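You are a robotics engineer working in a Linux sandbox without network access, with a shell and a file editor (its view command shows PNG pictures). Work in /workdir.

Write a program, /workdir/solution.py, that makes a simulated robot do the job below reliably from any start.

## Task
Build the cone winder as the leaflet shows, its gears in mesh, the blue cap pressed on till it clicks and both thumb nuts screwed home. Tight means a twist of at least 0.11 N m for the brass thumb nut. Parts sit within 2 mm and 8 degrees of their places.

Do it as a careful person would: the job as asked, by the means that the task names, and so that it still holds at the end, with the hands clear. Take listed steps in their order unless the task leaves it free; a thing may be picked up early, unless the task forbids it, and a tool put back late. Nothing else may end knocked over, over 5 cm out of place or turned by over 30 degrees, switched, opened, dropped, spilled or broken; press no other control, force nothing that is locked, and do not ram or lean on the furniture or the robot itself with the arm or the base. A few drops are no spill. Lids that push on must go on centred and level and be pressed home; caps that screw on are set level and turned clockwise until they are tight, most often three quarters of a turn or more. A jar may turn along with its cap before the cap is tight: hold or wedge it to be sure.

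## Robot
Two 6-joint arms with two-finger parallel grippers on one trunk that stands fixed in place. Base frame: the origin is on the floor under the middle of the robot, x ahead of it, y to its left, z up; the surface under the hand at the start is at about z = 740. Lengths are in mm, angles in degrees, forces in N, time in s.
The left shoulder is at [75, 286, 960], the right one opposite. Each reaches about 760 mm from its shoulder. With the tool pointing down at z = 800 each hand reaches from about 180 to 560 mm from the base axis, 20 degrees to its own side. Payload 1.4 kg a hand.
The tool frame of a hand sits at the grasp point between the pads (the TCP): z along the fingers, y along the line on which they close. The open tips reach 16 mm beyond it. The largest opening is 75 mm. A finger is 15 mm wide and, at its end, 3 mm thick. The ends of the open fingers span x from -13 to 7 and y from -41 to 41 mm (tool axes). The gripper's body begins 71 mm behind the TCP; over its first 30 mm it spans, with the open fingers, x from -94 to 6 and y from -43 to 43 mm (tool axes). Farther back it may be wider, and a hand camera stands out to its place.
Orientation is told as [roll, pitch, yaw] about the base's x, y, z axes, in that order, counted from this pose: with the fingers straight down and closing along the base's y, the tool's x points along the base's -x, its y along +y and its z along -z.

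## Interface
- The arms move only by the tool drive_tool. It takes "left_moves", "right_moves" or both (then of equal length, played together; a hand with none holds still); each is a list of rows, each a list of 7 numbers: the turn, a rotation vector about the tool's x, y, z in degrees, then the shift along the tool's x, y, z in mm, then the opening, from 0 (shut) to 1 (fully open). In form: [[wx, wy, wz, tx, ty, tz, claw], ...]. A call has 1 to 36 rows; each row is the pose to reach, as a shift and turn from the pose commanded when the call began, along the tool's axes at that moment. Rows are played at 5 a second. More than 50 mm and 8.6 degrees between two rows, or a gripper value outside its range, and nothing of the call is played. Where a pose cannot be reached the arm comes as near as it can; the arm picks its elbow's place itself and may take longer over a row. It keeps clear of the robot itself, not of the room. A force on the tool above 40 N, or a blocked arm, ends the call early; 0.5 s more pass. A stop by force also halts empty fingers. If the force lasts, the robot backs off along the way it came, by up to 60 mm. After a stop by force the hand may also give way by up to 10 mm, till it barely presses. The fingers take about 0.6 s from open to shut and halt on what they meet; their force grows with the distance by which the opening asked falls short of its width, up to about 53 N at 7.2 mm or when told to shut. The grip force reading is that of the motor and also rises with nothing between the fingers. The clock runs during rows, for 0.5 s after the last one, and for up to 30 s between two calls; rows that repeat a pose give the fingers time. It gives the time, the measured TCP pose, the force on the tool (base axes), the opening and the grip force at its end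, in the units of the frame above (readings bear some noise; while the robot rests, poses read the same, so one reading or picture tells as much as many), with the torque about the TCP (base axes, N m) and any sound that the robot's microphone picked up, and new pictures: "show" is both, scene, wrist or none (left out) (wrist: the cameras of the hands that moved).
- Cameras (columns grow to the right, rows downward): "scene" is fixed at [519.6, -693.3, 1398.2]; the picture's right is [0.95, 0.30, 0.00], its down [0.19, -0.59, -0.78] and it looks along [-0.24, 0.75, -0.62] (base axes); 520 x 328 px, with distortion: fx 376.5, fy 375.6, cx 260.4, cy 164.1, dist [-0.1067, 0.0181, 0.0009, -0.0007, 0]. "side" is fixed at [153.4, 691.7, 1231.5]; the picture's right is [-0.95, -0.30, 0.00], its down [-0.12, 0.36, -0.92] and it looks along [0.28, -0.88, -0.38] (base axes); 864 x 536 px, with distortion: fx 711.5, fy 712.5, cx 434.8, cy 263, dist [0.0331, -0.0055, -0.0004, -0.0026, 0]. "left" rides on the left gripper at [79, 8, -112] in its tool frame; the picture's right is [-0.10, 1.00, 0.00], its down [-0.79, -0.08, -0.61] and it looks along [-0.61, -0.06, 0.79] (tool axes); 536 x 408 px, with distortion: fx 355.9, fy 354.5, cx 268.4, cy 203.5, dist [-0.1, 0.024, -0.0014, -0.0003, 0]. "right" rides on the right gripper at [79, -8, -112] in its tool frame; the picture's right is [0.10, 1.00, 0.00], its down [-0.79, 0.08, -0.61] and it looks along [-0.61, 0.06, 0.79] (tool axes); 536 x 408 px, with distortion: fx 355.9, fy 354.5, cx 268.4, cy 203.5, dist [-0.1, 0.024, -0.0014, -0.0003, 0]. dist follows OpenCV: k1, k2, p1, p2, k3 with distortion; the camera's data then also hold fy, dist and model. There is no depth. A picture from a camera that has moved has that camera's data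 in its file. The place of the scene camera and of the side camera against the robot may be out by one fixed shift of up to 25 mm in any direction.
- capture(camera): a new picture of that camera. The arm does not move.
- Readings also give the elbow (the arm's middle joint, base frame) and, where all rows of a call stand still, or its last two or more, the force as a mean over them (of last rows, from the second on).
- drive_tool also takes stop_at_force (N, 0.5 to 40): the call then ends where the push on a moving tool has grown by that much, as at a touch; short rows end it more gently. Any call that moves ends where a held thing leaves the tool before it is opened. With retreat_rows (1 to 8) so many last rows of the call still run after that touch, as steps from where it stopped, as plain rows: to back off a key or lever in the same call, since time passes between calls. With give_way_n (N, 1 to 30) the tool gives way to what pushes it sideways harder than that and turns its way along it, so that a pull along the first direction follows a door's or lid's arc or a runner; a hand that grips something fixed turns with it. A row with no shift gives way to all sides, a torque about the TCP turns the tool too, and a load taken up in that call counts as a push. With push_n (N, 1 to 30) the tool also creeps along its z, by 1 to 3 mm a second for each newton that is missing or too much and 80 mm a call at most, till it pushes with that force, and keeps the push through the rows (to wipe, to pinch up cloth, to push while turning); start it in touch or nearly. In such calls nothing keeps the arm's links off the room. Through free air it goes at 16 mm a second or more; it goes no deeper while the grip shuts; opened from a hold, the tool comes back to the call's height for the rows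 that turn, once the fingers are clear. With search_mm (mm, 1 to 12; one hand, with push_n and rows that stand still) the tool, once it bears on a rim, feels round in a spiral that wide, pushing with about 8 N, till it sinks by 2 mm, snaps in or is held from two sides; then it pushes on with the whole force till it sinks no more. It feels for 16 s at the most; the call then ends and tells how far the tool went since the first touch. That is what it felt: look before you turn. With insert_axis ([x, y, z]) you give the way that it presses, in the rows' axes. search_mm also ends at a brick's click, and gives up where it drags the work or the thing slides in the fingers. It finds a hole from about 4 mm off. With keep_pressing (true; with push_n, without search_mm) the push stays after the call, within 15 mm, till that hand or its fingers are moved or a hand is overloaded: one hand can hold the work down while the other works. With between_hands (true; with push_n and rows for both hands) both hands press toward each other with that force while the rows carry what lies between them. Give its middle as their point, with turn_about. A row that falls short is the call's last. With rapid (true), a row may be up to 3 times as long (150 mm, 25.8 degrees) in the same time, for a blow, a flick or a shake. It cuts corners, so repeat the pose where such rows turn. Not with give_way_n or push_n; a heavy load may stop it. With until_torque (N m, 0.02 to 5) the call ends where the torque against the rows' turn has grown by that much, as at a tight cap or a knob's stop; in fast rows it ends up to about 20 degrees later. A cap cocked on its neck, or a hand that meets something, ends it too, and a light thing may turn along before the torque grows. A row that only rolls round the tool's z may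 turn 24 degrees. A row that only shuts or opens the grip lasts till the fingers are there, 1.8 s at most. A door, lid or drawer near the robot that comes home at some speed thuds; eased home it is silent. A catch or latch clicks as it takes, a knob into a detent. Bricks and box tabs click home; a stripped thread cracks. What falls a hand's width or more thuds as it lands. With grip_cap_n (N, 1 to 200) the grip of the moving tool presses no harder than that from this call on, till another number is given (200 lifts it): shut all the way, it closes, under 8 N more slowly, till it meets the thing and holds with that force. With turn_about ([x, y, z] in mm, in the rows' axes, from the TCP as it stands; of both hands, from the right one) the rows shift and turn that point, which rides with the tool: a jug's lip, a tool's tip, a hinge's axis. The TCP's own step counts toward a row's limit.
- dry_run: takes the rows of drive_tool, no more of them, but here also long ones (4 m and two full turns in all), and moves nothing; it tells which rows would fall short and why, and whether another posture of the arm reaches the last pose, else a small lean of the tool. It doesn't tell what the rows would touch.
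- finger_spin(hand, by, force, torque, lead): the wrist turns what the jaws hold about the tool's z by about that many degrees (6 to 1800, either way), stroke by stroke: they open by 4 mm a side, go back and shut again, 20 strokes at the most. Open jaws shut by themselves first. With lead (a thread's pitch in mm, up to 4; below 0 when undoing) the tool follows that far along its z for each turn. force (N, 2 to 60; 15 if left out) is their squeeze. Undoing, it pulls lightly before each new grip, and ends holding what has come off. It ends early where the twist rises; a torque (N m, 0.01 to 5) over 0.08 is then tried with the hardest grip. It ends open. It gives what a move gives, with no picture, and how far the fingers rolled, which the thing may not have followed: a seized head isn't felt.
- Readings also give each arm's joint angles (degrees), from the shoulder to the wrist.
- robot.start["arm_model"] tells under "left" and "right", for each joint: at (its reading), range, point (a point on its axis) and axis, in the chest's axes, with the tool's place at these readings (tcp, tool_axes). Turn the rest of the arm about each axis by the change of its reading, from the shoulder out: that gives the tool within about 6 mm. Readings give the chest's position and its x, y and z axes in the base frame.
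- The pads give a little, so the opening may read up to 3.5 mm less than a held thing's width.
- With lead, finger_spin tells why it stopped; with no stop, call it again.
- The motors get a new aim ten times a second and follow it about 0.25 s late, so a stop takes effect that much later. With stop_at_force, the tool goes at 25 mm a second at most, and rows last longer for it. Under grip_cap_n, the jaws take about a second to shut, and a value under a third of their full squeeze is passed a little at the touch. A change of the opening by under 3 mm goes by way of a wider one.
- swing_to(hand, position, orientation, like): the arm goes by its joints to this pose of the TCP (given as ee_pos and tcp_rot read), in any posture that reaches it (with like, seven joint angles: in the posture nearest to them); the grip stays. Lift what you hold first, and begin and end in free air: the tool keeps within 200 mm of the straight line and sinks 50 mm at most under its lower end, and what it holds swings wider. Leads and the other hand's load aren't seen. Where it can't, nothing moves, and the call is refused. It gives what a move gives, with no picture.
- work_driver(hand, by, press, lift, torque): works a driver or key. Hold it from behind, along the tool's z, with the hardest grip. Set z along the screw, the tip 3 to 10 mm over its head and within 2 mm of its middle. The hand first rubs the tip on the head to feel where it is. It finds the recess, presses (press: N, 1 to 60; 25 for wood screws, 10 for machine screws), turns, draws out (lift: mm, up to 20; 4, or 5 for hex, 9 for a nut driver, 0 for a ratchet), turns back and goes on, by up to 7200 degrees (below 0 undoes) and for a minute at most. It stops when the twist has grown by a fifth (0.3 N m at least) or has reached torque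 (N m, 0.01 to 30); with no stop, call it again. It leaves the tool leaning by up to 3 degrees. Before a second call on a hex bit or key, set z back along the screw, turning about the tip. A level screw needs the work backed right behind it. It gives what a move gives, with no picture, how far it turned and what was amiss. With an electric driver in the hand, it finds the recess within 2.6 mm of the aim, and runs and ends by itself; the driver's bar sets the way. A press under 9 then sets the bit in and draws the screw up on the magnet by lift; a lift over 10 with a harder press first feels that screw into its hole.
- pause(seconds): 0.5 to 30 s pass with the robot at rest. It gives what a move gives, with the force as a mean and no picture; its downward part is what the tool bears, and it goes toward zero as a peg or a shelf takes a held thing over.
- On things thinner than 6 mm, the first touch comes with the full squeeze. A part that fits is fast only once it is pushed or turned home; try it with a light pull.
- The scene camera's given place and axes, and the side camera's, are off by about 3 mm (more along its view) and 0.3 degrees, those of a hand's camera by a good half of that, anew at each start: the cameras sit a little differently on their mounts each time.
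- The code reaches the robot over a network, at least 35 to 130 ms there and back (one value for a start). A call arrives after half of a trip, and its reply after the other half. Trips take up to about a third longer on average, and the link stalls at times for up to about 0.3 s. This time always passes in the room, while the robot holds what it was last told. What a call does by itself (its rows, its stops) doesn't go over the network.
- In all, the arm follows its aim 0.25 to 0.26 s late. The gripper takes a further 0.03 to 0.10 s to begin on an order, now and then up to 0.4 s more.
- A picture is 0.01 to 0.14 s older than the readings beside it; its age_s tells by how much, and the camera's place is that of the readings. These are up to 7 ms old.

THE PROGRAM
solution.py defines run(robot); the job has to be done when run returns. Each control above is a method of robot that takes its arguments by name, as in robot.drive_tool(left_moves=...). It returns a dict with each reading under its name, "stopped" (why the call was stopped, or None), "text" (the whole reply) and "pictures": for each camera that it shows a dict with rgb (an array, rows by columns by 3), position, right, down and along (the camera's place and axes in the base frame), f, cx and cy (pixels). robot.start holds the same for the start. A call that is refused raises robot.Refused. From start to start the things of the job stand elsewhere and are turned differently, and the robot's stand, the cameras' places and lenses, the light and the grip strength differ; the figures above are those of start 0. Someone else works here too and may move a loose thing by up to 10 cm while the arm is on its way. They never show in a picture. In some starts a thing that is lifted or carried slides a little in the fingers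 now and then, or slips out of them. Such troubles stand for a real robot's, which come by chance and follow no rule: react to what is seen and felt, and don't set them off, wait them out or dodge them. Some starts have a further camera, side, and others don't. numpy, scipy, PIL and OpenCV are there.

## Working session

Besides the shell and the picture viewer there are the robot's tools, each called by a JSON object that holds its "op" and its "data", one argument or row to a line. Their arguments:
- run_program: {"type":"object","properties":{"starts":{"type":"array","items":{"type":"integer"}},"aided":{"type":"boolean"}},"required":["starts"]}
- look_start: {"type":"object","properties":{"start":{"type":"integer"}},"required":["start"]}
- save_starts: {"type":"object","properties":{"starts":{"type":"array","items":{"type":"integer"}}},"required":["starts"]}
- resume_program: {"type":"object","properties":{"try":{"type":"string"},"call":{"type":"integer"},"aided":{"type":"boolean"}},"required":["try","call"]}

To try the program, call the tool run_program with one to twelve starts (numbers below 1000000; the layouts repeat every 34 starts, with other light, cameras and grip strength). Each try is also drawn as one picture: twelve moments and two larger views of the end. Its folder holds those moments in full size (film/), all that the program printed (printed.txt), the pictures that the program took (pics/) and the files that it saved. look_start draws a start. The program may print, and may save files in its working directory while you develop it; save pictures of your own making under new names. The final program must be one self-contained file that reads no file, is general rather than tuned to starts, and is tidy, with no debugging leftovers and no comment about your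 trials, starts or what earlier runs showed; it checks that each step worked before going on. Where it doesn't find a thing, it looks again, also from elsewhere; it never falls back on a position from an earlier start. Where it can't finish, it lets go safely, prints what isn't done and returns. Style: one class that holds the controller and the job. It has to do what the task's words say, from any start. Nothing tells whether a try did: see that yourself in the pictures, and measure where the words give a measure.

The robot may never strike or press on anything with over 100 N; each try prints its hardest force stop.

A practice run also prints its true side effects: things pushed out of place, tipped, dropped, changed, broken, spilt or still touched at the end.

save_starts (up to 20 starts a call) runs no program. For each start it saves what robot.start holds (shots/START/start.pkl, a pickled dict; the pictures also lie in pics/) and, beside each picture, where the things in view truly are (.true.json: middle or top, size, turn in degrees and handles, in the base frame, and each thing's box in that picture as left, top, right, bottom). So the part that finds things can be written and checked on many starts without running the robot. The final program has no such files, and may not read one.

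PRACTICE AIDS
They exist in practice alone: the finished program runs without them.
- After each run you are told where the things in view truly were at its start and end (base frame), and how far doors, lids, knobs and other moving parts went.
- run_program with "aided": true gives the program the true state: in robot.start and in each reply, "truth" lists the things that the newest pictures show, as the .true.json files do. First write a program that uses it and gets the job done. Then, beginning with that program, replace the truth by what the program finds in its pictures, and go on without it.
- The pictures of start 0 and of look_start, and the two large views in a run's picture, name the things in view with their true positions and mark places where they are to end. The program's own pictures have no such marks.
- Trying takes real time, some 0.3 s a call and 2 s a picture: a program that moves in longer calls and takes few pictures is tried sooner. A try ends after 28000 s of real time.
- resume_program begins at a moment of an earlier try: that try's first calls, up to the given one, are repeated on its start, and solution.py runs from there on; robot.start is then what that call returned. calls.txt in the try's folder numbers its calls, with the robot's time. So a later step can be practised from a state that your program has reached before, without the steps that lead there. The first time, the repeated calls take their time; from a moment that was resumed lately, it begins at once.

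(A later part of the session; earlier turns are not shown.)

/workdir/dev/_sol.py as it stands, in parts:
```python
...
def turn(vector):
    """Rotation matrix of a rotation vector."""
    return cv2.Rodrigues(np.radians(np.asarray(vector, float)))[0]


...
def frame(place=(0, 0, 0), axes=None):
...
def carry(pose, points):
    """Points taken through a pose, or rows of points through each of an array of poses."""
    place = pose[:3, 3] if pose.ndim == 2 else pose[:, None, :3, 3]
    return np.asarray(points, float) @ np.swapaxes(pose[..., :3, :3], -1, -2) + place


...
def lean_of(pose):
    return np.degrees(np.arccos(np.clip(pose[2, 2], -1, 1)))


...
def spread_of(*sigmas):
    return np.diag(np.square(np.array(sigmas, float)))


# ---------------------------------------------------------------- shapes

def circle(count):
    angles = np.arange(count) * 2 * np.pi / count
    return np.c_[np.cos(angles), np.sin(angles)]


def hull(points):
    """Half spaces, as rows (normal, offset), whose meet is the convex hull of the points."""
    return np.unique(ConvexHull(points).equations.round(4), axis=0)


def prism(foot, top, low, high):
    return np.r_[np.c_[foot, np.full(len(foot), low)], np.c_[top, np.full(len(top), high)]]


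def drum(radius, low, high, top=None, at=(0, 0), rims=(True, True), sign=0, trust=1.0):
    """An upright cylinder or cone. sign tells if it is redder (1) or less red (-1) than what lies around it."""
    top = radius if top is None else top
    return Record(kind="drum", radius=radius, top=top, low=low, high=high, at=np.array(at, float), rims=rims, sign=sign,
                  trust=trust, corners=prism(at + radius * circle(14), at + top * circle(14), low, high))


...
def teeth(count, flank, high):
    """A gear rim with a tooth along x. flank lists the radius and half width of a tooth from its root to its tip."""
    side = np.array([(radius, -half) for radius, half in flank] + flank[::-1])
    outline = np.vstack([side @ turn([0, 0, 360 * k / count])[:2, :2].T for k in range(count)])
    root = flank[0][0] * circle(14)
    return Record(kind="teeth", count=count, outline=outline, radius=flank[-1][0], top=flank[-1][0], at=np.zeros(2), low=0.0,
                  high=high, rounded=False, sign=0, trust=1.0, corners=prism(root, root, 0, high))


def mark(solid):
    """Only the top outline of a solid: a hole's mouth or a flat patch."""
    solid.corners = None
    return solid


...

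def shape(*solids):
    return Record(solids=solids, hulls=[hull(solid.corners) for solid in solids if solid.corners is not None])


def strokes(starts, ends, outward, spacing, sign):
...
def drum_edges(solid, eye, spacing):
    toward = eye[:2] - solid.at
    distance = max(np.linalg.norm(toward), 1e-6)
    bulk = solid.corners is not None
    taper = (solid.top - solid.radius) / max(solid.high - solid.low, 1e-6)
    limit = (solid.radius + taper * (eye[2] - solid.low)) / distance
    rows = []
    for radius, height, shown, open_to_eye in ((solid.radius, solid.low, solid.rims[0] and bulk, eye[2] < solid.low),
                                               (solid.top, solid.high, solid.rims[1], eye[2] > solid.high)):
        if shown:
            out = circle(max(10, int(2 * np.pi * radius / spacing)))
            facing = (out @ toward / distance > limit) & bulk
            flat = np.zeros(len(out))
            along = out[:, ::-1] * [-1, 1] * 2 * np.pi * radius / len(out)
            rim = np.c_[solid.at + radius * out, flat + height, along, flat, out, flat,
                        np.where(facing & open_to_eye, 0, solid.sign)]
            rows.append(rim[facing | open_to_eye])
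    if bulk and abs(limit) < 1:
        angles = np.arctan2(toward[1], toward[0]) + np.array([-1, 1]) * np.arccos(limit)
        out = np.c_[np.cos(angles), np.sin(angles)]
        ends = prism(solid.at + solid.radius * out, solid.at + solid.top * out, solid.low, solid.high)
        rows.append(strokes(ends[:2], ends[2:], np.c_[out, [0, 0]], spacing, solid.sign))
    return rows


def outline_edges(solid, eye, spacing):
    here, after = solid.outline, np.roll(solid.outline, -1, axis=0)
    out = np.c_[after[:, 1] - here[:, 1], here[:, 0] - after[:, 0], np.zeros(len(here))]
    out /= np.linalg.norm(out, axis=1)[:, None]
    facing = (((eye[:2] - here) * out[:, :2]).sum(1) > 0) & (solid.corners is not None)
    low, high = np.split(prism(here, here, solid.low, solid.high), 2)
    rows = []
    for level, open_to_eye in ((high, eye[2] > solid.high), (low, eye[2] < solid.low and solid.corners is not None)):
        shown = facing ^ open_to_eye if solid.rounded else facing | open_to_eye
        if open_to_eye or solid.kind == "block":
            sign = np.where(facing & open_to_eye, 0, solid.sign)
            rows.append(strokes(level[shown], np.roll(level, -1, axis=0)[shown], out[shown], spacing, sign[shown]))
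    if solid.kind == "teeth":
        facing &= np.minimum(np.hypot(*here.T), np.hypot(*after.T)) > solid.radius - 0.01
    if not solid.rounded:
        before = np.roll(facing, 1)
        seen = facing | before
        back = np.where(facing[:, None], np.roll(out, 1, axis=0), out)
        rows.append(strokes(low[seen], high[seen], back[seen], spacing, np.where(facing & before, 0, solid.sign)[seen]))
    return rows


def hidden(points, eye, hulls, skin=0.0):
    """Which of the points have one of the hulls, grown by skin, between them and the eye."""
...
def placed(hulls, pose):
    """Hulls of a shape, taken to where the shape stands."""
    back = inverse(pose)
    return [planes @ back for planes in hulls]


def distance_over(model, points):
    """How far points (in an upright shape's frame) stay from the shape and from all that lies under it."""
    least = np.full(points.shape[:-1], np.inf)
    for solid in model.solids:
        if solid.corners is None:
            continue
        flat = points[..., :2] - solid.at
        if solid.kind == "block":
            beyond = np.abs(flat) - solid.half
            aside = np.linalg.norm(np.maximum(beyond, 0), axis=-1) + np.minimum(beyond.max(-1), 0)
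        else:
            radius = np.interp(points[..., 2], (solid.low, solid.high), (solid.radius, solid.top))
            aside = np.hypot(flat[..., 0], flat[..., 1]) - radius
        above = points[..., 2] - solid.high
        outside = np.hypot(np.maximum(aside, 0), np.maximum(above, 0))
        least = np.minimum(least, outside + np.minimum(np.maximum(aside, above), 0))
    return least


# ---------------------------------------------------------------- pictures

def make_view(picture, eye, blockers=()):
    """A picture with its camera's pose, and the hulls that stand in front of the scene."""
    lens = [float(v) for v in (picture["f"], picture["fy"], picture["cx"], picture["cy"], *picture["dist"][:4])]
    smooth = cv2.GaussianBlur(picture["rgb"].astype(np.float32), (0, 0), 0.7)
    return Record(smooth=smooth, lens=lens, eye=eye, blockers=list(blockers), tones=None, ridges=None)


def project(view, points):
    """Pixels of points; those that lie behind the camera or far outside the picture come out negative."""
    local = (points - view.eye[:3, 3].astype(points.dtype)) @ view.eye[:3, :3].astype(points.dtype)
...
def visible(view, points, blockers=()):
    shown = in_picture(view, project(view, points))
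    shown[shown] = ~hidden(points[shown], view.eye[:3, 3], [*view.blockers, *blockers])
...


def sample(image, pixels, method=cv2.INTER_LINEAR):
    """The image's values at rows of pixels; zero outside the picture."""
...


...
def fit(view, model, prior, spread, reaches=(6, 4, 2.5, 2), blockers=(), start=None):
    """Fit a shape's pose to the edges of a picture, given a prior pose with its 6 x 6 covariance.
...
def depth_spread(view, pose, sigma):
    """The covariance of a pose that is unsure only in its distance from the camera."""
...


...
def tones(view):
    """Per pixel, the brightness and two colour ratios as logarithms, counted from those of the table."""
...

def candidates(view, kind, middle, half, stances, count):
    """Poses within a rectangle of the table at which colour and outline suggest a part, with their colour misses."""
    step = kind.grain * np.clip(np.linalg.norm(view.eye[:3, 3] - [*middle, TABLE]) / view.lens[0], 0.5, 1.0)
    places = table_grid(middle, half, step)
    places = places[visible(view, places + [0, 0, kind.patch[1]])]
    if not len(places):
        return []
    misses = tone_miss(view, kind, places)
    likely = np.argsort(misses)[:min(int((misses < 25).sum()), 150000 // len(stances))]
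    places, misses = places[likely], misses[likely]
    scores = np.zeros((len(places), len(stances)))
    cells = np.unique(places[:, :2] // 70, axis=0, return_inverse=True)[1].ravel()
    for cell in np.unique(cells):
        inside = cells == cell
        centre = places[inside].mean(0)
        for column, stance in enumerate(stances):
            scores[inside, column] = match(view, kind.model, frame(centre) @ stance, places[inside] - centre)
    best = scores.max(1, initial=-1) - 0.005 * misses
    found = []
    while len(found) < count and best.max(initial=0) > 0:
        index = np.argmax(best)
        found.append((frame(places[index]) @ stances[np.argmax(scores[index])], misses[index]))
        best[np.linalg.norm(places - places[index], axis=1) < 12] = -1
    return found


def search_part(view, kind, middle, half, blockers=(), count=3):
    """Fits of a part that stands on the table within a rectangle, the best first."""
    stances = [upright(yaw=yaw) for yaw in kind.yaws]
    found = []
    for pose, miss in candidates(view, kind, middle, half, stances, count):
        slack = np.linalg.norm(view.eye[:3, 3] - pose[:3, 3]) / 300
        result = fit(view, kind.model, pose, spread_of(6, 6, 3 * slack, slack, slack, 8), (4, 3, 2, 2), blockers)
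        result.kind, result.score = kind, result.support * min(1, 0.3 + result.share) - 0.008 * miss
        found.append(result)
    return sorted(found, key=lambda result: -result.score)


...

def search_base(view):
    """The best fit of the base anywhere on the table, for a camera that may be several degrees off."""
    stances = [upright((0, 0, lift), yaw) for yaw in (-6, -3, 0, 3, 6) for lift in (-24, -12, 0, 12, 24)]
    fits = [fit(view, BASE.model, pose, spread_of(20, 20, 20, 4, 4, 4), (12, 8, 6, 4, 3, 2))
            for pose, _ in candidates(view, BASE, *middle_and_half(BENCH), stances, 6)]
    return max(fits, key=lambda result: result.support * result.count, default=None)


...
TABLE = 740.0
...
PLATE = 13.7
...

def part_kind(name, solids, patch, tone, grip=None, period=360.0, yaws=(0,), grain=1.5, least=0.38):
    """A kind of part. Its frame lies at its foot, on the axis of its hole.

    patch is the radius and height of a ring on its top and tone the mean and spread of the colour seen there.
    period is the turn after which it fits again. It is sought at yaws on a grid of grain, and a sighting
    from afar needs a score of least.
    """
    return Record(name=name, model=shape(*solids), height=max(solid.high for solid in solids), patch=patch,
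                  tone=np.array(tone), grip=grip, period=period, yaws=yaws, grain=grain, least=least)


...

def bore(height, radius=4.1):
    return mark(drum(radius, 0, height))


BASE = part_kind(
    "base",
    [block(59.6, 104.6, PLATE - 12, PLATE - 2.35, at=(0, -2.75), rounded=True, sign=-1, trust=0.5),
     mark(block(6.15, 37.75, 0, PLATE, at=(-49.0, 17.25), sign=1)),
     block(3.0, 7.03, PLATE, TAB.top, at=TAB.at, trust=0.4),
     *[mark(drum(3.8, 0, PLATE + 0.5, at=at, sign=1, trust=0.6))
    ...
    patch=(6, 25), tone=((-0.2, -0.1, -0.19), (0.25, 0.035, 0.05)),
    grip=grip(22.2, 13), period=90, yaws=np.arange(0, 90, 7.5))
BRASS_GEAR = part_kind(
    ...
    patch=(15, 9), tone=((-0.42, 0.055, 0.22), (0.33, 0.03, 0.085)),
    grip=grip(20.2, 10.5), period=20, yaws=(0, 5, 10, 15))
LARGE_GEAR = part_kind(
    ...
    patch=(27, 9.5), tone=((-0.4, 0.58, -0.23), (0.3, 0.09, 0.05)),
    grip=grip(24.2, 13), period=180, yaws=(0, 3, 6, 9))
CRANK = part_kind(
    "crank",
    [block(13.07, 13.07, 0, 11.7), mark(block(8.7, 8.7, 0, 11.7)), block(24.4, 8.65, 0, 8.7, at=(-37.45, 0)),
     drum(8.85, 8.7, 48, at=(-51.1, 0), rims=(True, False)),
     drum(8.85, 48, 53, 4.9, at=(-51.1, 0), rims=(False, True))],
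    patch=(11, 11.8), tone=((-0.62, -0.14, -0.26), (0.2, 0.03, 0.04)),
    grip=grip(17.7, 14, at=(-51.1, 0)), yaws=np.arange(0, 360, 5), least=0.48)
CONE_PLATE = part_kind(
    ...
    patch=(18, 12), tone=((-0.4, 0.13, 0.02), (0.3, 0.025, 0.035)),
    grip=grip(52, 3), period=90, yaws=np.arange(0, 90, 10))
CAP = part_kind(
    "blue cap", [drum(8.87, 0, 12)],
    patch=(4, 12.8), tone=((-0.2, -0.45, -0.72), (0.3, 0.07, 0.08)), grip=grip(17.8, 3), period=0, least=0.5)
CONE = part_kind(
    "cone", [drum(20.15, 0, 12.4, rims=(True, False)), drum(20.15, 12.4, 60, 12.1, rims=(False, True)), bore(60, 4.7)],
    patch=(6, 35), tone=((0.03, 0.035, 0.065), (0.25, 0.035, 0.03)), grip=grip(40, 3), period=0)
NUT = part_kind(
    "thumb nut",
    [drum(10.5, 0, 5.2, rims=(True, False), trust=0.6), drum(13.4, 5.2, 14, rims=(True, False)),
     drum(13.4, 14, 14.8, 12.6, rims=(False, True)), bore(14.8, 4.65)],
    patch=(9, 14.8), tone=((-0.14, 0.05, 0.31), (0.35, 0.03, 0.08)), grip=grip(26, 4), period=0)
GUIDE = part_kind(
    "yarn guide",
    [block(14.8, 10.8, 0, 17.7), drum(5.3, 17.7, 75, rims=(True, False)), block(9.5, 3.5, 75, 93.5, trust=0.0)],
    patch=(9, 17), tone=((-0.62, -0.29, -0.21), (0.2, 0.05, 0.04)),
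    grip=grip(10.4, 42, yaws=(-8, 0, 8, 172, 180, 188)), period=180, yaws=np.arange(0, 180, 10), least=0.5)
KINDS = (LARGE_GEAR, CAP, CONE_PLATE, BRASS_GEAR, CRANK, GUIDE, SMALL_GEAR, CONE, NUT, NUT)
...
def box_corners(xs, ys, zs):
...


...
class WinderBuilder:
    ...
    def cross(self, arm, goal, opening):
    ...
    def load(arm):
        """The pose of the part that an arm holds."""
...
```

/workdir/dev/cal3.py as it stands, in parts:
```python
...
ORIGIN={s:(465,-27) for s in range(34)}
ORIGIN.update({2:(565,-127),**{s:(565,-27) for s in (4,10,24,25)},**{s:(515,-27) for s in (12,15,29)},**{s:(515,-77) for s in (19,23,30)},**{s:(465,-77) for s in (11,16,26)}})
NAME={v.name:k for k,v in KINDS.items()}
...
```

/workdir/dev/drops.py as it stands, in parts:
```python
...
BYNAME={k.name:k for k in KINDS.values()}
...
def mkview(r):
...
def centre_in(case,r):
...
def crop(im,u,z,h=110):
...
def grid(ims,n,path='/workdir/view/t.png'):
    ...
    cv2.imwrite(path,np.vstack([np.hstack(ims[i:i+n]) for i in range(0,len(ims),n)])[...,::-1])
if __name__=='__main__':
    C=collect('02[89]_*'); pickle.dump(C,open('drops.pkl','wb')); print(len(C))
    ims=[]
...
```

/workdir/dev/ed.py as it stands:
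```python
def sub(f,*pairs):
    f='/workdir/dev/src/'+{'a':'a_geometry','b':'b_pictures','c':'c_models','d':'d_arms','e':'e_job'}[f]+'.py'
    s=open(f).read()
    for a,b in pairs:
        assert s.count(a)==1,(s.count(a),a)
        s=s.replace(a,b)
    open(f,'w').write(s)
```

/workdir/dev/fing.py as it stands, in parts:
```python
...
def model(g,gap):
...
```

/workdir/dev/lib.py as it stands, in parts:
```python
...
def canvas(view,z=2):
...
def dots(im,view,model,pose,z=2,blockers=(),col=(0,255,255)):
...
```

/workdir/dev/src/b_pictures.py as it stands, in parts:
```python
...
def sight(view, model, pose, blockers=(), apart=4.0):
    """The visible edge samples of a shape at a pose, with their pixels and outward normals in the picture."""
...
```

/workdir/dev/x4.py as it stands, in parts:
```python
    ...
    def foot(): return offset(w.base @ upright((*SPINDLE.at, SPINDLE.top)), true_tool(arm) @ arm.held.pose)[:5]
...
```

View /workdir/view/t.png

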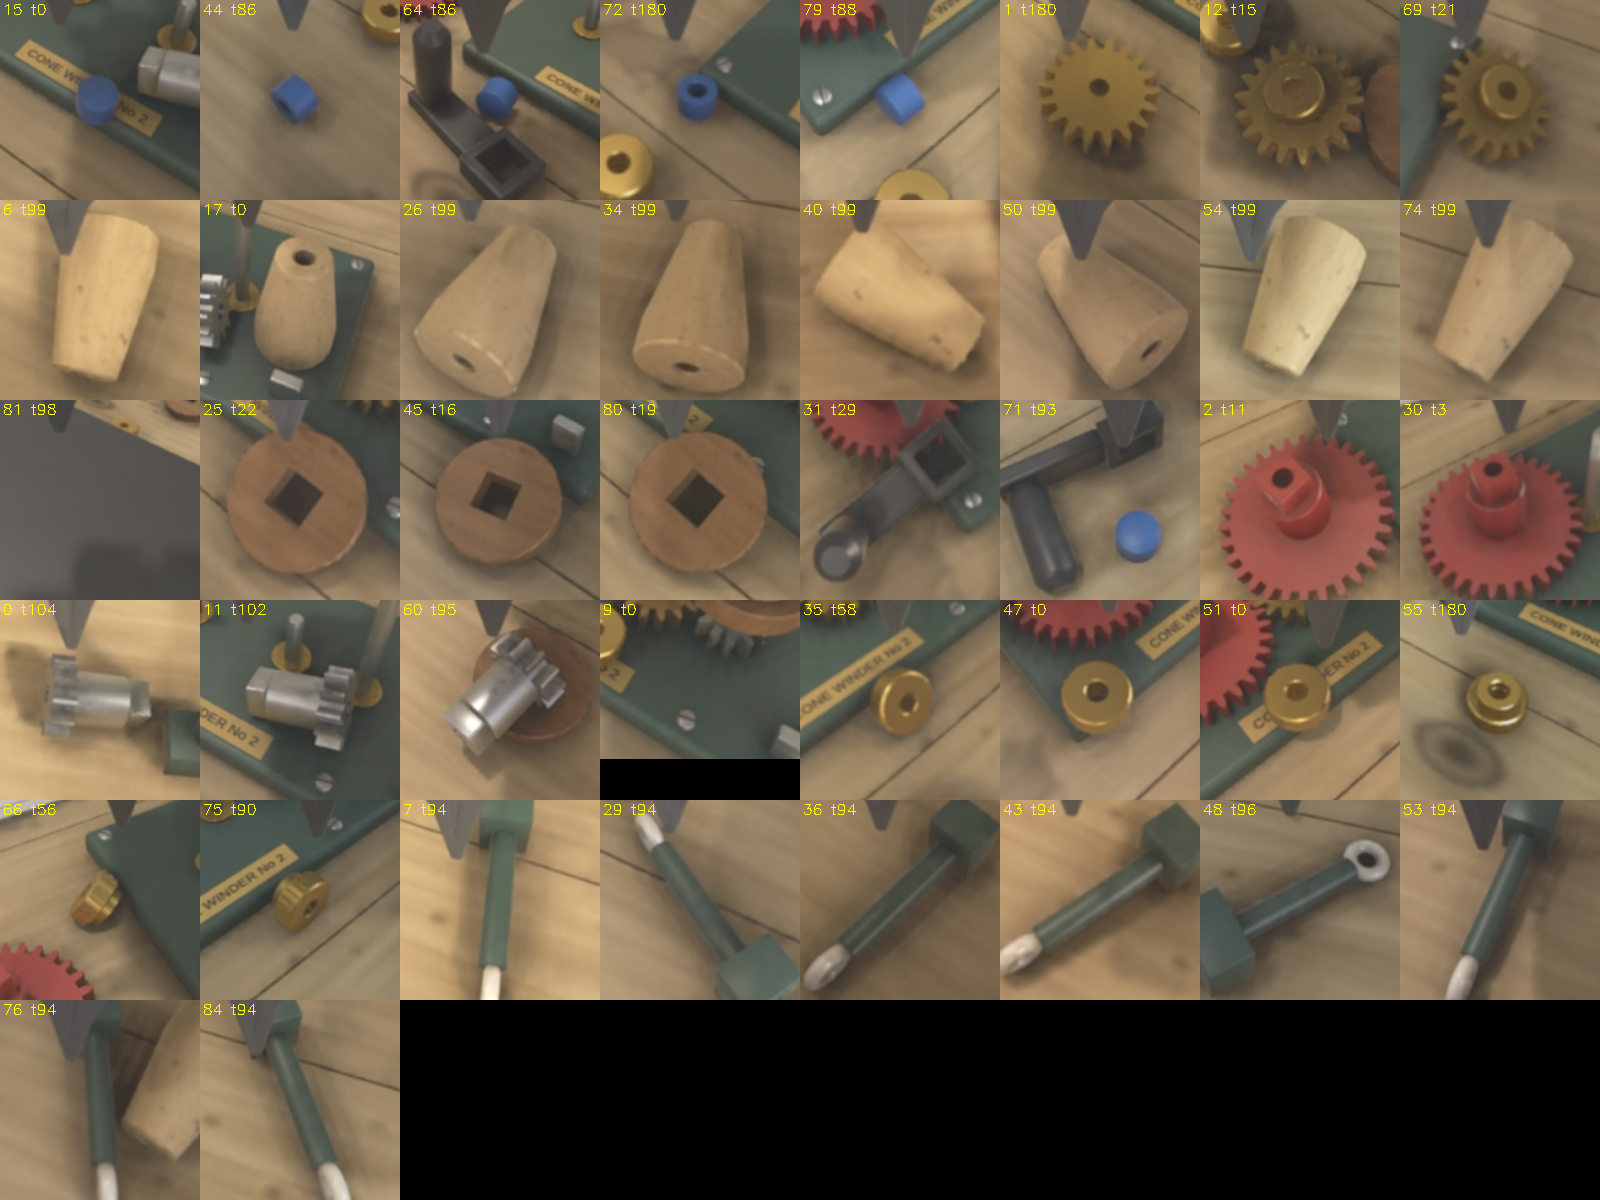

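```bash
cd /workdir/dev; cp -r src src_bak1; cat > p5.py <<'E'
from ed import sub
sub('a',
('''    """Only the top outline of a solid: a hole's mouth or a flat patch."""''','''    """Only the outlines of a solid's ends: a hole's mouths or a flat patch."""'''),
('(solid.radius, solid.low, solid.rims[0] and bulk, eye[2] < solid.low)','(solid.radius, solid.low, solid.rims[0], eye[2] < solid.low)'),
('(low, eye[2] < solid.low and solid.corners is not None))','(low, eye[2] < solid.low))'),
('''def shape(*solids):
    return Record(solids=solids, hulls=[hull(solid.corners) for solid in solids if solid.corners is not None])
''','''def shape(*solids):
    bulks = [solid.corners for solid in solids if solid.corners is not None]
    return Record(solids=solids, hulls=[hull(corners) for corners in bulks], corners=np.vstack([np.zeros((0, 3)), *bulks]))
'''),
('''    root = flank[0][0] * circle(14)
''','''    root = flank[0][0] * circle(14)
'''),
('''def distance_over(model, points):
    """How far points (in an upright shape's frame) stay from the shape and from all that lies under it."""''',
'''def distance_to(model, points, under=False):
    """How far points (in a shape's frame) stay from the shape and, if asked for, from all that lies under it."""'''),
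('''        above = points[..., 2] - solid.high
''','''        above = np.maximum(points[..., 2] - solid.high, -np.inf if under else solid.low - points[..., 2])
'''),
('''    return least


''','''    return least


def distance_over(model, points):
    return distance_to(model, points, under=True)


def lowest_point(model, axes):
    """The height of a turned shape's lowest point over its origin."""
    rims = [prism(solid.outline, solid.outline, 0, solid.high) for solid in model.solids if solid.kind == "teeth"]
    return (np.vstack([model.corners, *rims]) @ axes[2]).min()


'''),
)
sub('c',
('''def part_kind(name, solids, patch, tone, grip=None, period=360.0, yaws=(0,), grain=1.5, least=0.38):''',
 '''def part_kind(name, solids, patch, tone, grip=None, fall=None, period=360.0, yaws=(0,), grain=1.5, least=0.38):'''),
('grip=grip, period=period','grip=grip, fall=fall, period=period'),
('''def bore(height, radius=4.1):
    return mark(drum(radius, 0, height))
''','''def fall(core, lies, tips_at, holds):
    """How a part may lie after a fall, and how it is stood up again.

    core is the middle (x, z) and radius of a plain piece of its body. lies lists the leans at which it comes to
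    rest, each with its turns about its own axis. Let go at a lean under tips_at, it drops back onto its foot.
    holds lists the heights at which it may be gripped, each with its width there.
    """
    return Record(core=np.array([core[0], 0.0, core[1]]), radius=core[2], lies=lies, tips_at=tips_at, holds=holds)


def bore(height, radius=4.1, through=True):
    return mark(drum(radius, 0, height, rims=(True, through)))
'''),
('''    grip=grip(22.2, 13), period=90,''','''    fall=fall((0, 18, 5), {100: (0, 10, 20), 180: (0,)}, 43, ((21, 22.2), (27, 22.2), (5, 34))),
    grip=grip(22.2, 13), period=90,'''),
('''    grip=grip(20.2, 10.5), period=20,''','''    fall=fall((0, 6, 9), {90: (0,), 160: (0, 7, 14), 180: (0,)}, 70, ((15, 20.2), (4.5, 49))),
    grip=grip(20.2, 10.5), period=20,'''),
('''    grip=grip(24.2, 13), period=180,''','''    fall=fall((0, 9, 16), {130: (0, 4, 8), 180: (0,)}, 70, ((21, 24.2), (28, 24.2))),
    grip=grip(24.2, 13), period=180,'''),
('''    grip=grip(17.7, 14, at=(-51.1, 0)), yaws''','''    fall=fall((-28, 4, 3), {93: (90, 270), 90: (180,), 145: (0,)}, 35, ((26, 17.7), (38, 17.7))),
    grip=grip(17.7, 14, at=(-51.1, 0)), yaws'''),
('''    grip=grip(52, 3), period=90,''','''    fall=fall((0, 6, 15), {90: (0,)}, 70, ((6, 52),)),
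    grip=grip(52, 3), period=90,'''),
('''    "blue cap", [drum(8.87, 0, 12)],''','''    "blue cap", [drum(8.87, 0, 12), bore(12, through=False)],'''),
('''(0.3, 0.07, 0.08)), grip=grip(17.8, 3), period=0, least=0.5)''','''(0.3, 0.07, 0.08)),
    fall=fall((0, 6, 3), {88: (0,), 135: (0,), 180: (0,)}, 50, ((6, 17.8),)),
    grip=grip(17.8, 3), period=0, least=0.5)'''),
('''(0.25, 0.035, 0.03)), grip=grip(40, 3), period=0)''','''(0.25, 0.035, 0.03)),
    fall=fall((0, 27, 7), {85: (0,), 99: (0,), 180: (0,)}, 38, ((8, 40),)),
    grip=grip(40, 3), period=0)'''),
('''(0.35, 0.03, 0.08)), grip=grip(26, 4), period=0)''','''(0.35, 0.03, 0.08)),
    fall=fall((0, 9, 6), {90: (0,), 125: (0,), 155: (0,), 180: (0,)}, 48, ((10, 26),)),
    grip=grip(26, 4), period=0)'''),
('''    grip=grip(10.4, 42, yaws''','''    fall=fall((0, 35, 2), {82: (0, 90), 95: (0, 90)}, 24, ((38, 10.4), (50, 10.4), (62, 10.4))),
    grip=grip(10.4, 42, yaws'''),
)
sub('b',
('''def search_base(view):''','''def resting_ways(kind):
    """The turns in which a fallen part may rest, in groups that have its core at one height."""
    size = np.linalg.norm(kind.model.corners - kind.fall.core, axis=1).max()
    spins = kind.yaws[::len(kind.yaws) // 12 + 1] if kind.model.solids[0].kind == "teeth" or kind is CRANK else (0,)
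    ways = [(0, 0, kind.yaws)] + [(lean, spin, np.linspace(0, 360, int(size * lean / 80) + 6, endpoint=False))
                                  for lean in (20, 40, 60) if lean < 1.3 * kind.fall.tips_at for spin in spins[:12]]
    for lean, spins in kind.fall.lies.items():
        around = kind.yaws if lean == 180 else np.linspace(0, 360, int(1.5 * size) + 6, endpoint=False)
        ways += [(lean, spin, around) for spin in spins]
    return [[turn([0, 0, yaw]) @ turn([0, lean, 0]) @ turn([0, 0, spin]) for yaw in around] for lean, spin, around in ways]


def tone_share(view, kind, pose, blockers):
    """The share of a part's visible body that has the part's colour."""
    solids = [solid.corners for solid in kind.model.solids if solid.corners is not None and solid.trust]
    points = carry(pose, np.vstack([corners.mean(0) + (corners - corners.mean(0)) * 0.7 for corners in solids]))
    points = points[visible(view, points, blockers)]
    if len(points) < 5:
        return 0.0
    misses = np.square((sample(tones(view), project(view, points)[:, None])[:, 0] - kind.tone[0]) / loose_tone(kind)[1])
    return np.exp(-misses.sum(1) / 10).mean()


def loose_tone(kind):
    return kind.tone[0], kind.tone[1] * [1.6, 1.3, 1.3]


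def fit_fallen(view, kind, pose, level, blockers, slack=6.0):
    """Fit a part that rests with its lowest point near a level, and may lean more or less than in the given pose."""
    for reaches in ((6, 4), (3, 2, 2)):
        core = carry(pose, kind.fall.core)
        pose = frame((core - view.eye[:3, 3]) * (level - pose[2, 3] - lowest_point(kind.model, pose[:3, :3]))
                     / min(core[2] - view.eye[2, 3], -0.5 * np.linalg.norm(core - view.eye[:3, 3]))) @ pose
        about = np.eye(6)
        about[:3, 3:] = np.radians(np.cross(np.eye(3), pose[:3, 3] - carry(pose, kind.fall.core))).T
        spread = about @ spread_of(slack, slack, 1.5, 7, 7, 7) @ about.T + depth_spread(view, pose, 2)
        result = fit(view, kind.model, pose, spread, reaches, blockers)
        pose = result.pose
    result.kind, result.tone, result.level = kind, tone_share(view, kind, pose, blockers), level
    result.score = result.support * min(1, 0.3 + result.share) * min(1, 0.2 + 2 * result.tone)
    result.evidence = result.count * (1 - 0.3 / max(result.support, 0.01)) * min(1, 0.2 + 2 * result.tone)
    return result


def search_fallen(view, kind, grounds, blockers, count=40):
    """Fits of a part that may rest in any way on rectangles (middle, half, level), the best first."""
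    found = []
    for ways in resting_ways(kind):
        height = kind.fall.core @ ways[0][2] - lowest_point(kind.model, ways[0])
        for middle, half, level in grounds:
            lift = level - TABLE + height
            body = Record(model=kind.model, patch=(kind.fall.radius, lift), tone=loose_tone(kind), grain=2.0)
            stances = [frame((0, 0, lift), axes) @ frame(-kind.fall.core) for axes in ways]
            found += [(score, pose, level) for pose, _, score in candidates(view, body, middle, half, stances, 3, blockers)]
    found.sort(key=lambda candidate: -candidate[0])
    return sorted((fit_fallen(view, kind, pose, level, blockers) for _, pose, level in found[:count]),
                  key=lambda result: -result.evidence)


def search_base(view):'''),
('''def candidates(view, kind, middle, half, stances, count):
    """Poses within a rectangle of the table at which colour and outline suggest a part, with their colour misses."""''',
'''def candidates(view, kind, middle, half, stances, count, blockers=()):
    """Poses within a rectangle of the table at which colour and outline suggest a part, with colour misses and scores."""'''),
('''    likely = np.argsort(misses)[:min(int((misses < 25).sum()), 150000 // len(stances))]
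    places, misses = places[likely], misses[likely]
''','''    likely = np.argsort(misses)[:min(int((misses < 25).sum()), 150000 // len(stances))]
    likely = likely[~hidden(places[likely] + [0, 0, kind.patch[1]], view.eye[:3, 3], blockers)]
    places, misses = places[likely], misses[likely]
'''),
('stances[np.argmax(scores[index])], misses[index]))','stances[np.argmax(scores[index])], misses[index], best[index]))'),
('for pose, miss in candidates(','for pose, miss, _ in candidates('),
('for pose, _ in candidates(view, BASE','for pose, _, _ in candidates(view, BASE'),
)
E
python p5.py; cat > ev6.py <<'E'
from drops import *
import sys,time
from multiprocessing import Pool
C=pickle.load(open('drops.pkl','rb'))
MID={'crank':(-24.3,0,26.3)}
def centre(kind,pose): return carry(pose,MID.get(kind.name,(0,0,kind.height/2+(.4 if kind is CAP else 0))))
def job(a):
    i,k=a; c=C[i]; kind=BYNAME[c['kind']]; r=c['views'][k]; v=mkview(r); T=centre_in(c,r)
    bl=[h for n,p in r['parts'] if p is not None for h in placed(BYNAME[n].model.hulls,p)]+placed(BASE.model.hulls,r['base'])
    b=r['base'][:2,3]; t=time.time()
    if k==0: g=[(c['lost'],(220,220),TABLE),(b,(60,105),TABLE+PLATE)]
    else:
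        if T is None: return None
        g=[(T[:2],(35,35),TABLE)]+[(T[:2],(35,35),TABLE+PLATE)]*bool(np.all(np.abs(T[:2]-b)<(75,120)))
    F=search_fallen(v,kind,g,bl)
    return i,k,T,F,time.time()-t
if __name__=='__main__':
    k=int(sys.argv[1]); ids=[int(x) for x in sys.argv[2].split(',')] if len(sys.argv)>2 else range(len(C))
    R=[r for r in Pool(2).map(job,[(i,k) for i in sorted(ids,key=lambda i:C[i]['kind'])],1) if r]
    ims=[]; ok=0; S={}
    for i,k,T,F,t in R:
        c=C[i]; kind=BYNAME[c['kind']]; v=mkview(c['views'][k])
        good=lambda f: T is not None and np.linalg.norm(centre(kind,f.pose)-T)<9 and abs(lean_of(f.pose)-c['tilt'])<13
        near=lambda f: T is not None and np.linalg.norm(centre(kind,f.pose)-T)<20
        fmt=lambda f:'[s%.2f e%.0f t%.2f l%.0f d%.0f]'%(f.score,f.evidence,f.tone,lean_of(f.pose),np.linalg.norm(centre(kind,f.pose)-(c['c'] if T is None else T)))
        if F and good(F[0]): ok+=1; S.setdefault(c['kind'],[]).append('%.2f/%.2f/%.2f'%(F[0].score,F[0].tone,max([f.score for f in F if not near(f)],default=0)))
        else:
            G=[(n,f) for n,f in enumerate(F) if good(f)]
            print(i,c['kind'],'t%d'%c['tilt'],'unseen' if T is None else '','%.0fs'%t,'best',fmt(F[0]) if F else None,'good',(G[0][0],fmt(G[0][1])) if G else None)
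            if F and T is not None:
                im=canvas(v,2); dots(im,v,kind.model,F[0].pose,2); im=crop(im,project(v,T),2,130); cv2.putText(im,str(i),(2,14),0,.5,(255,255,0),1); ims.append(im)
    for n in S: print(n,' '.join(S[n]))
    print(ok,len(R),'time',np.mean([r[4] for r in R]),max(r[4] for r in R))
    if ims: grid(ims[:18],6)
E
export OMP_NUM_THREADS=1 OPENBLAS_NUM_THREADS=1; python ev6.py 1
```

```text
81 cone t98  0s best None good None
8 thumb nut t0  1s best [s0.76 e18 t0.53 l59 d39] good None
9 thumb nut t0  1s best [s0.30 e8 t0.22 l69 d50] good None
28 thumb nut t0  2s best [s0.56 e17 t0.83 l16 d4] good (1, '[s0.51 e15 t0.80 l4 d4]')
35 thumb nut t58  3s best [s0.74 e23 t0.57 l57 d37] good (2, '[s0.51 e14 t0.79 l50 d4]')
52 thumb nut t0  2s best [s0.67 e15 t0.41 l59 d46] good (1, '[s0.50 e14 t0.87 l1 d1]')
55 thumb nut t180  2s best [s0.59 e20 t0.76 l1 d3] good (1, '[s0.59 e18 t0.77 l175 d3]')
58 thumb nut t0  2s best [s0.65 e20 t0.55 l61 d40] good (3, '[s0.54 e16 t0.81 l11 d3]')
75 thumb nut t90  3s best [s0.71 e16 t0.62 l56 d41] good (10, '[s0.48 e12 t0.75 l90 d2]')
10 yarn guide t0  1s best [s0.08 e-3 t0.09 l16 d36] good None
blue cap 0.82/0.90/0.54 0.73/0.91/0.00 0.81/0.92/0.00 0.79/0.93/0.00 0.87/0.84/0.00 0.62/0.83/0.00 0.72/0.86/0.00 0.75/0.89/0.44 0.78/0.90/0.10
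brass gear 0.75/0.93/0.19 0.56/0.82/0.24 0.55/0.96/0.22 0.69/0.84/0.52 0.54/0.96/0.25
cone 0.61/0.92/0.23 0.75/0.89/0.39 0.59/0.93/0.34 0.66/0.95/0.29 0.49/0.87/0.29 0.61/0.89/0.40 0.59/0.86/0.33 0.66/0.79/0.34 0.60/0.80/0.39 0.60/0.85/0.28
cone plate 0.55/0.85/0.53 0.57/0.94/0.61 0.63/0.94/0.24 0.44/0.91/0.17 0.49/0.97/0.34 0.63/0.95/0.29 0.61/0.90/0.54 0.45/0.97/0.30 0.58/0.92/0.23
crank 0.56/0.82/0.35 0.60/0.83/0.36 0.49/0.82/0.40 0.45/0.74/0.24 0.56/0.80/0.36 0.65/0.79/0.39 0.53/0.84/0.39 0.60/0.83/0.36
large gear 0.34/0.86/0.26 0.64/0.93/0.24 0.62/0.93/0.22 0.61/0.93/0.32 0.63/0.91/0.25 0.62/0.93/0.26 0.65/0.88/0.26
small gear 0.48/0.71/0.21 0.61/0.74/0.28 0.55/0.67/0.28
thumb nut 0.56/0.93/0.44 0.62/0.81/0.39 0.55/0.90/0.50 0.64/0.88/0.81 0.49/0.80/0.40 0.65/0.92/0.63 0.66/0.92/0.79 0.48/0.95/0.26 0.55/0.71/0.51 0.52/0.90/0.14 0.53/0.94/0.40 0.54/0.90/0.43
yarn guide 0.71/0.90/0.23 0.73/0.78/0.28 0.50/0.88/0.36 0.49/0.90/0.19 0.57/0.88/0.30 0.54/0.86/0.33 0.54/0.91/0.25 0.70/0.71/0.37 0.65/0.75/0.23 0.72/0.74/0.30 0.48/0.94/0.50 0.68/0.94/0.21
75 85 time 3.9134272855870864 13.291842460632324
```

View /workdir/view/t.png

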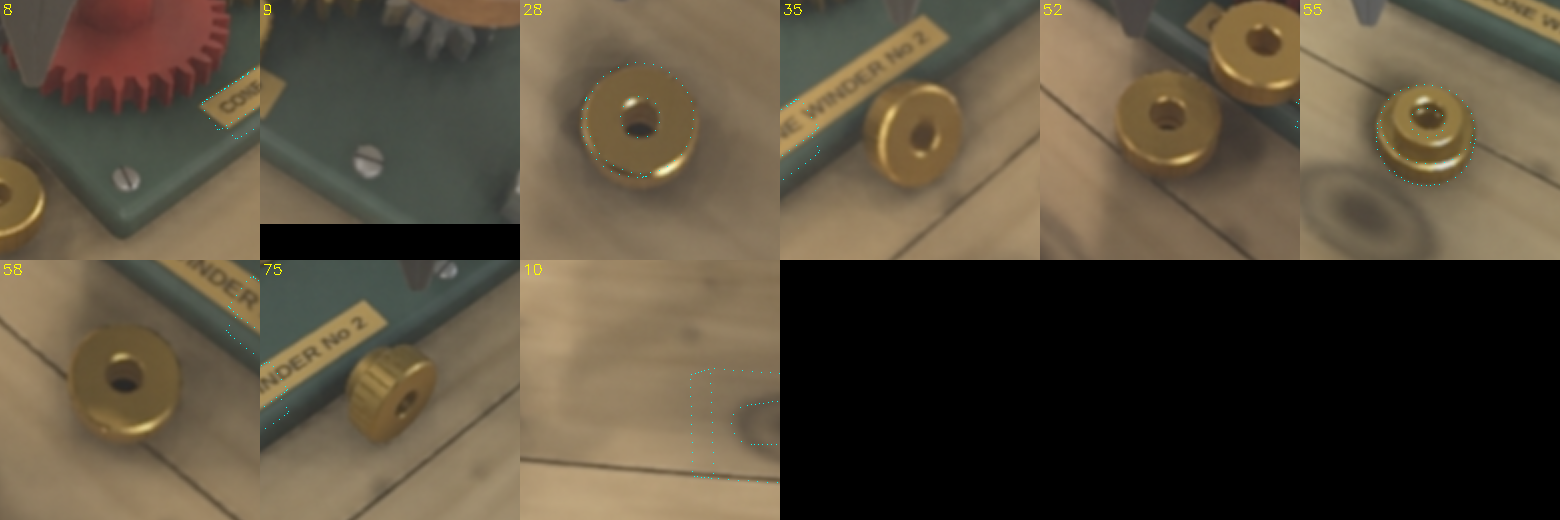

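```bash
cd /workdir/dev; sed -i 's/for s in (12,15,29)}/for s in (12,15)}/; s/for s in (19,23,30)}/for s in (19,23,29,30)}/' cal3.py; python drops.py; cat > p6.py <<'E'
from ed import sub
s=open('src/b_pictures.py').read()
a=s.index('def tone_share('); b=s.index('def search_base(')
s=s[:a]+'''def loose_tone(kind):
    return kind.tone[0], kind.tone[1] * [1.6, 1.3, 1.3]


def tone_share(view, kind, pose, blockers):
    """The share of a part's visible body that has the part's colour."""
    solids = [solid.corners for solid in kind.model.solids if solid.corners is not None and solid.trust]
    points = carry(pose, np.vstack([corners.mean(0) + (corners - corners.mean(0)) * 0.7 for corners in solids]))
    points = points[visible(view, points, blockers)]
    if len(points) < 5:
        return 0.0
    mean, spread = loose_tone(kind)
    return np.exp(-np.square((sample(tones(view), project(view, points)[:, None])[:, 0] - mean) / spread).sum(1) / 10).mean()


def known_scene(view, things):
    """The hulls of known things (shapes with their poses), and the edges that they show in a view."""
    hulls = [placed(model.hulls, pose) for model, pose in things]
    seen = [sight(view, model, pose, sum(hulls[:k] + hulls[k + 1:], []), apart=2.0) for k, (model, pose) in enumerate(things)]
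    return Record(hulls=sum(hulls, []), pixels=np.vstack([one.pixels for one in seen]),
                  normals=np.vstack([one.normals for one in seen]))


def judge(view, kind, result, scene):
    """Score a fit by its colour and by those of its edges that no known thing explains."""
    seen = sight(view, kind.model, result.pose, scene.hulls)
    explained = ((np.linalg.norm(seen.pixels[:, None] - scene.pixels, axis=2) < 2)
                 & (np.abs(seen.normals @ scene.normals.T) > 0.9)).any(1)
    support = result.support * (1 - seen.weight @ explained / max(seen.weight.sum(), 1))
    colour = np.clip((tone_share(view, kind, result.pose, scene.hulls) - 0.3) / 0.45, 0, 1)
    result.score = support * min(1, 0.3 + result.share) * colour
    result.evidence = seen.weight.sum() * (support * colour - 0.25)
    return result


def fit_fallen(view, kind, pose, level, scene):
    """Fit a part that rests with its lowest point near a level, and may lean more or less than in the given pose."""
    for reaches in ((6, 4), (3, 2, 2)):
        ray = carry(pose, kind.fall.core) - view.eye[:3, 3]
        lift = level - pose[2, 3] - lowest_point(kind.model, pose[:3, :3])
        pose = frame(ray * lift / min(ray[2], -0.5 * np.linalg.norm(ray))) @ pose
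        spread = spread_about(pose, carry(pose, kind.fall.core), spread_of(6, 6, 1.5, 7, 7, 7)) + depth_spread(view, pose, 2)
        result = fit(view, kind.model, pose, spread, reaches, scene.hulls)
        pose = result.pose
    return judge(view, kind, result, scene)


def search_fallen(view, kind, grounds, scene, count=40):
    """Fits of a part that may rest in any way on rectangles (middle, half, level), the best first."""
    found = []
    for ways in resting_ways(kind):
        height = kind.fall.core @ ways[0][2] - lowest_point(kind.model, ways[0])
        for middle, half, level in grounds:
            lift = level - TABLE + height
            body = Record(model=kind.model, patch=(kind.fall.radius, lift), tone=loose_tone(kind), grain=2.0)
            stances = [frame((0, 0, lift), axes) @ frame(-kind.fall.core) for axes in ways]
            found += [(score, pose, level) for pose, _, score in candidates(view, body, middle, half, stances, 4, scene.hulls)]
    found.sort(key=lambda candidate: -candidate[0])
    return sorted((fit_fallen(view, kind, pose, level, scene) for _, pose, level in found[:count]),
                  key=lambda result: -result.evidence)


'''+s[b:]
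open('src/b_pictures.py','w').write(s)
sub('a',('''    return np.diag(np.square(np.array(sigmas, float)))
''','''    return np.diag(np.square(np.array(sigmas, float)))


def spread_about(pose, point, spread, yaw=0.0):
    """A pose's covariance, given the covariance of its motion about a point, along axes turned by yaw."""
    about = np.kron(np.eye(2), turn([0, 0, yaw]))
    about[:3, 3:] = np.radians(np.cross(about[3:, 3:].T, pose[:3, 3] - point)).T
    return about @ spread @ about.T
'''))
s=open('ev6.py').read()
s=s.replace("bl=[h for n,p in r['parts'] if p is not None for h in placed(BYNAME[n].model.hulls,p)]+placed(BASE.model.hulls,r['base'])","bl=known_scene(v,[(BYNAME[n].model,p) for n,p in r['parts'] if p is not None]+[(BASE.model,r['base'])])")
s=s.replace("'[s%.2f e%.0f t%.2f l%.0f d%.0f]'%(f.score,f.evidence,f.tone,","'[s%.2f e%.0f l%.0f d%.0f]'%(f.score,f.evidence,").replace("'%.2f/%.2f/%.2f'%(F[0].score,F[0].tone,","'%.2f/%.2f'%(F[0].score,")
s=s.replace("'unseen' if T is None else ''","'unseen' if T is None else 'vis%.1f'%visible(v,T+box_corners((-9,9),(-9,9),(-5,5))).mean()")
open('ev6.py','w').write(s)
E
python p6.py; export OMP_NUM_THREADS=1 OPENBLAS_NUM_THREADS=1; timeout 550 python ev6.py 1
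```

```text
85
81 cone t98 vis1.0 0s best None good None
9 thumb nut t0 vis1.0 3s best [s0.58 e24 l176 d3] good (1, '[s0.58 e21 l7 d3]')
28 thumb nut t0 vis1.0 3s best [s0.56 e20 l16 d4] good (1, '[s0.51 e18 l4 d4]')
55 thumb nut t180 vis1.0 2s best [s0.59 e23 l1 d3] good (1, '[s0.59 e21 l175 d3]')
58 thumb nut t0 vis1.0 2s best [s0.59 e22 l16 d3] good (1, '[s0.54 e19 l11 d3]')
blue cap 0.76/0.50 0.65/0.00 0.81/0.00 0.79/0.00 0.87/0.00 0.62/0.00 0.72/0.00 0.75/0.42 0.78/0.00
brass gear 0.75/0.18 0.55/0.10 0.55/0.20 0.69/0.37 0.54/0.24
cone 0.61/0.23 0.71/0.45 0.59/0.34 0.66/0.29 0.49/0.23 0.61/0.40 0.59/0.33 0.66/0.26 0.60/0.39 0.60/0.26
cone plate 0.55/0.32 0.57/0.29 0.55/0.24 0.44/0.17 0.49/0.17 0.63/0.23 0.60/0.30 0.45/0.14 0.58/0.13
crank 0.56/0.33 0.60/0.36 0.49/0.28 0.44/0.27 0.55/0.36 0.65/0.39 0.53/0.31 0.60/0.36
large gear 0.34/0.26 0.64/0.25 0.62/0.22 0.60/0.24 0.63/0.25 0.62/0.26 0.65/0.26
small gear 0.45/0.11 0.57/0.21 0.42/0.11
thumb nut 0.54/0.06 0.56/0.16 0.62/0.39 0.55/0.13 0.51/0.15 0.62/0.21 0.49/0.02 0.59/0.06 0.61/0.15 0.49/0.48 0.48/0.05 0.50/0.31 0.52/0.02 0.47/0.20 0.53/0.07 0.54/0.03
yarn guide 0.71/0.40 0.62/0.10 0.73/0.21 0.50/0.27 0.49/0.14 0.57/0.18 0.54/0.33 0.54/0.17 0.63/0.24 0.65/0.07 0.71/0.22 0.48/0.48 0.68/0.18
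80 85 time 4.28163810898276 15.073863506317139
```

```bash
cd /workdir/dev; export OMP_NUM_THREADS=1 OPENBLAS_NUM_THREADS=1; python ev6.py 0 > ev6_0.txt 2>&1; cat ev6_0.txt
```

```text
Still running in the background as job /tmp/bash_jobs.1000/f997b1d08867 (pid 7259).
```

```bash
cd /workdir/dev; cat ev6_0.txt
```

```text
/workdir/dev/_sol.py:413: RuntimeWarning: invalid value encountered in divide
  return (field[..., 0] @ (weight * (x * x - y * y)) + field[..., 1] @ (weight * 2 * x * y)) / weight.sum()
32 blue cap t0 vis0.0 1s best [s0.00 e-6 l95 d208] good None
38 blue cap t0 vis0.2 1s best [s0.00 e-4 l134 d246] good None
64 blue cap t86 vis1.0 1s best [s0.62 e9 l31 d1] good (1, '[s0.62 e9 l90 d1]')
79 blue cap t88 vis0.1 0s best None good None
6 cone t99 vis0.0 7s best [s0.55 e10 l41 d364] good None
40 cone t99 vis0.0 7s best [s0.25 e0 l87 d152] good None
50 cone t99 vis0.0 6s best [s0.56 e14 l98 d173] good None
81 cone t98 vis0.0 6s best [s0.30 e5 l10 d385] good None
14 crank t0 vis0.8 72s best [s0.38 e9 l35 d271] good None
23 crank t0 vis0.8 61s best [s0.00 e-4 l37 d279] good None
31 crank t29 vis1.0 61s best [s0.43 e14 l34 d278] good None
71 crank t93 vis0.0 67s best [s0.00 e-0 l93 d237] good None
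22 large gear t0 vis0.2 4s best [s0.11 e-14 l131 d12] good None
0 small gear t104 vis0.2 33s best [s0.29 e4 l43 d146] good None
60 small gear t95 vis1.0 31s best [s0.49 e22 l96 d290] good None
9 thumb nut t0 vis1.0 7s best [s0.57 e16 l176 d3] good (1, '[s0.58 e16 l8 d2]')
19 thumb nut t0 vis1.0 7s best [s0.00 e-2 l125 d152] good None
27 thumb nut t0 vis1.0 7s best [s0.51 e12 l34 d5] good (1, '[s0.50 e12 l9 d2]')
28 thumb nut t0 vis1.0 6s best [s0.33 e3 l18 d3] good (2, '[s0.30 e2 l10 d2]')
35 thumb nut t58 vis1.0 7s best [s0.39 e7 l43 d2] good None
41 thumb nut t0 vis1.0 7s best [s0.48 e12 l119 d8] good (2, '[s0.48 e11 l2 d1]')
42 thumb nut t0 vis1.0 7s best [s0.14 e-1 l91 d89] good None
52 thumb nut t0 vis1.0 7s best [s0.67 e21 l3 d32] good (3, '[s0.55 e15 l2 d1]')
57 thumb nut t0 vis1.0 8s best [s0.59 e15 l14 d3] good None
66 thumb nut t56 vis1.0 7s best [s0.23 e-0 l7 d266] good None
67 thumb nut t0 vis1.0 7s best [s0.03 e-2 l51 d158] good None
82 thumb nut t0 vis1.0 7s best [s0.55 e16 l176 d2] good (1, '[s0.59 e15 l9 d3]')
7 yarn guide t94 vis0.5 14s best [s0.47 e12 l19 d43] good (35, '[s0.13 e-8 l99 d6]')
53 yarn guide t94 vis0.0 12s best [s0.53 e12 l15 d45] good None
76 yarn guide t94 vis0.0 13s best [s0.27 e1 l7 d112] good None
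84 yarn guide t94 vis0.2 16s best [s0.29 e2 l4 d47] good None
blue cap 0.88/0.00 0.64/0.00 0.87/0.00 0.79/0.00 0.84/0.00
brass gear 0.53/0.18 0.76/0.26 0.60/0.29 0.67/0.30 0.48/0.25
cone 0.75/0.35 0.63/0.40 0.64/0.35 0.77/0.30 0.56/0.29 0.58/0.32 0.73/0.37
cone plate 0.59/0.11 0.67/0.37 0.54/0.09 0.49/0.29 0.58/0.23 0.65/0.05 0.64/0.30 0.47/0.00 0.62/0.21
crank 0.32/0.14 0.63/0.40 0.68/0.23 0.64/0.39
large gear 0.31/0.26 0.65/0.28 0.58/0.25 0.65/0.25 0.67/0.28 0.63/0.20
small gear 0.52/0.47
thumb nut 0.55/0.19 0.68/0.13 0.55/0.16 0.56/0.12 0.68/0.24 0.62/0.14 0.48/0.38 0.66/0.17
yarn guide 0.49/0.31 0.74/0.63 0.52/0.25 0.45/0.28 0.61/0.27 0.49/0.33 0.65/0.29 0.68/0.27 0.73/0.37
54 85 time 14.778452932133394 73.8814845085144
```

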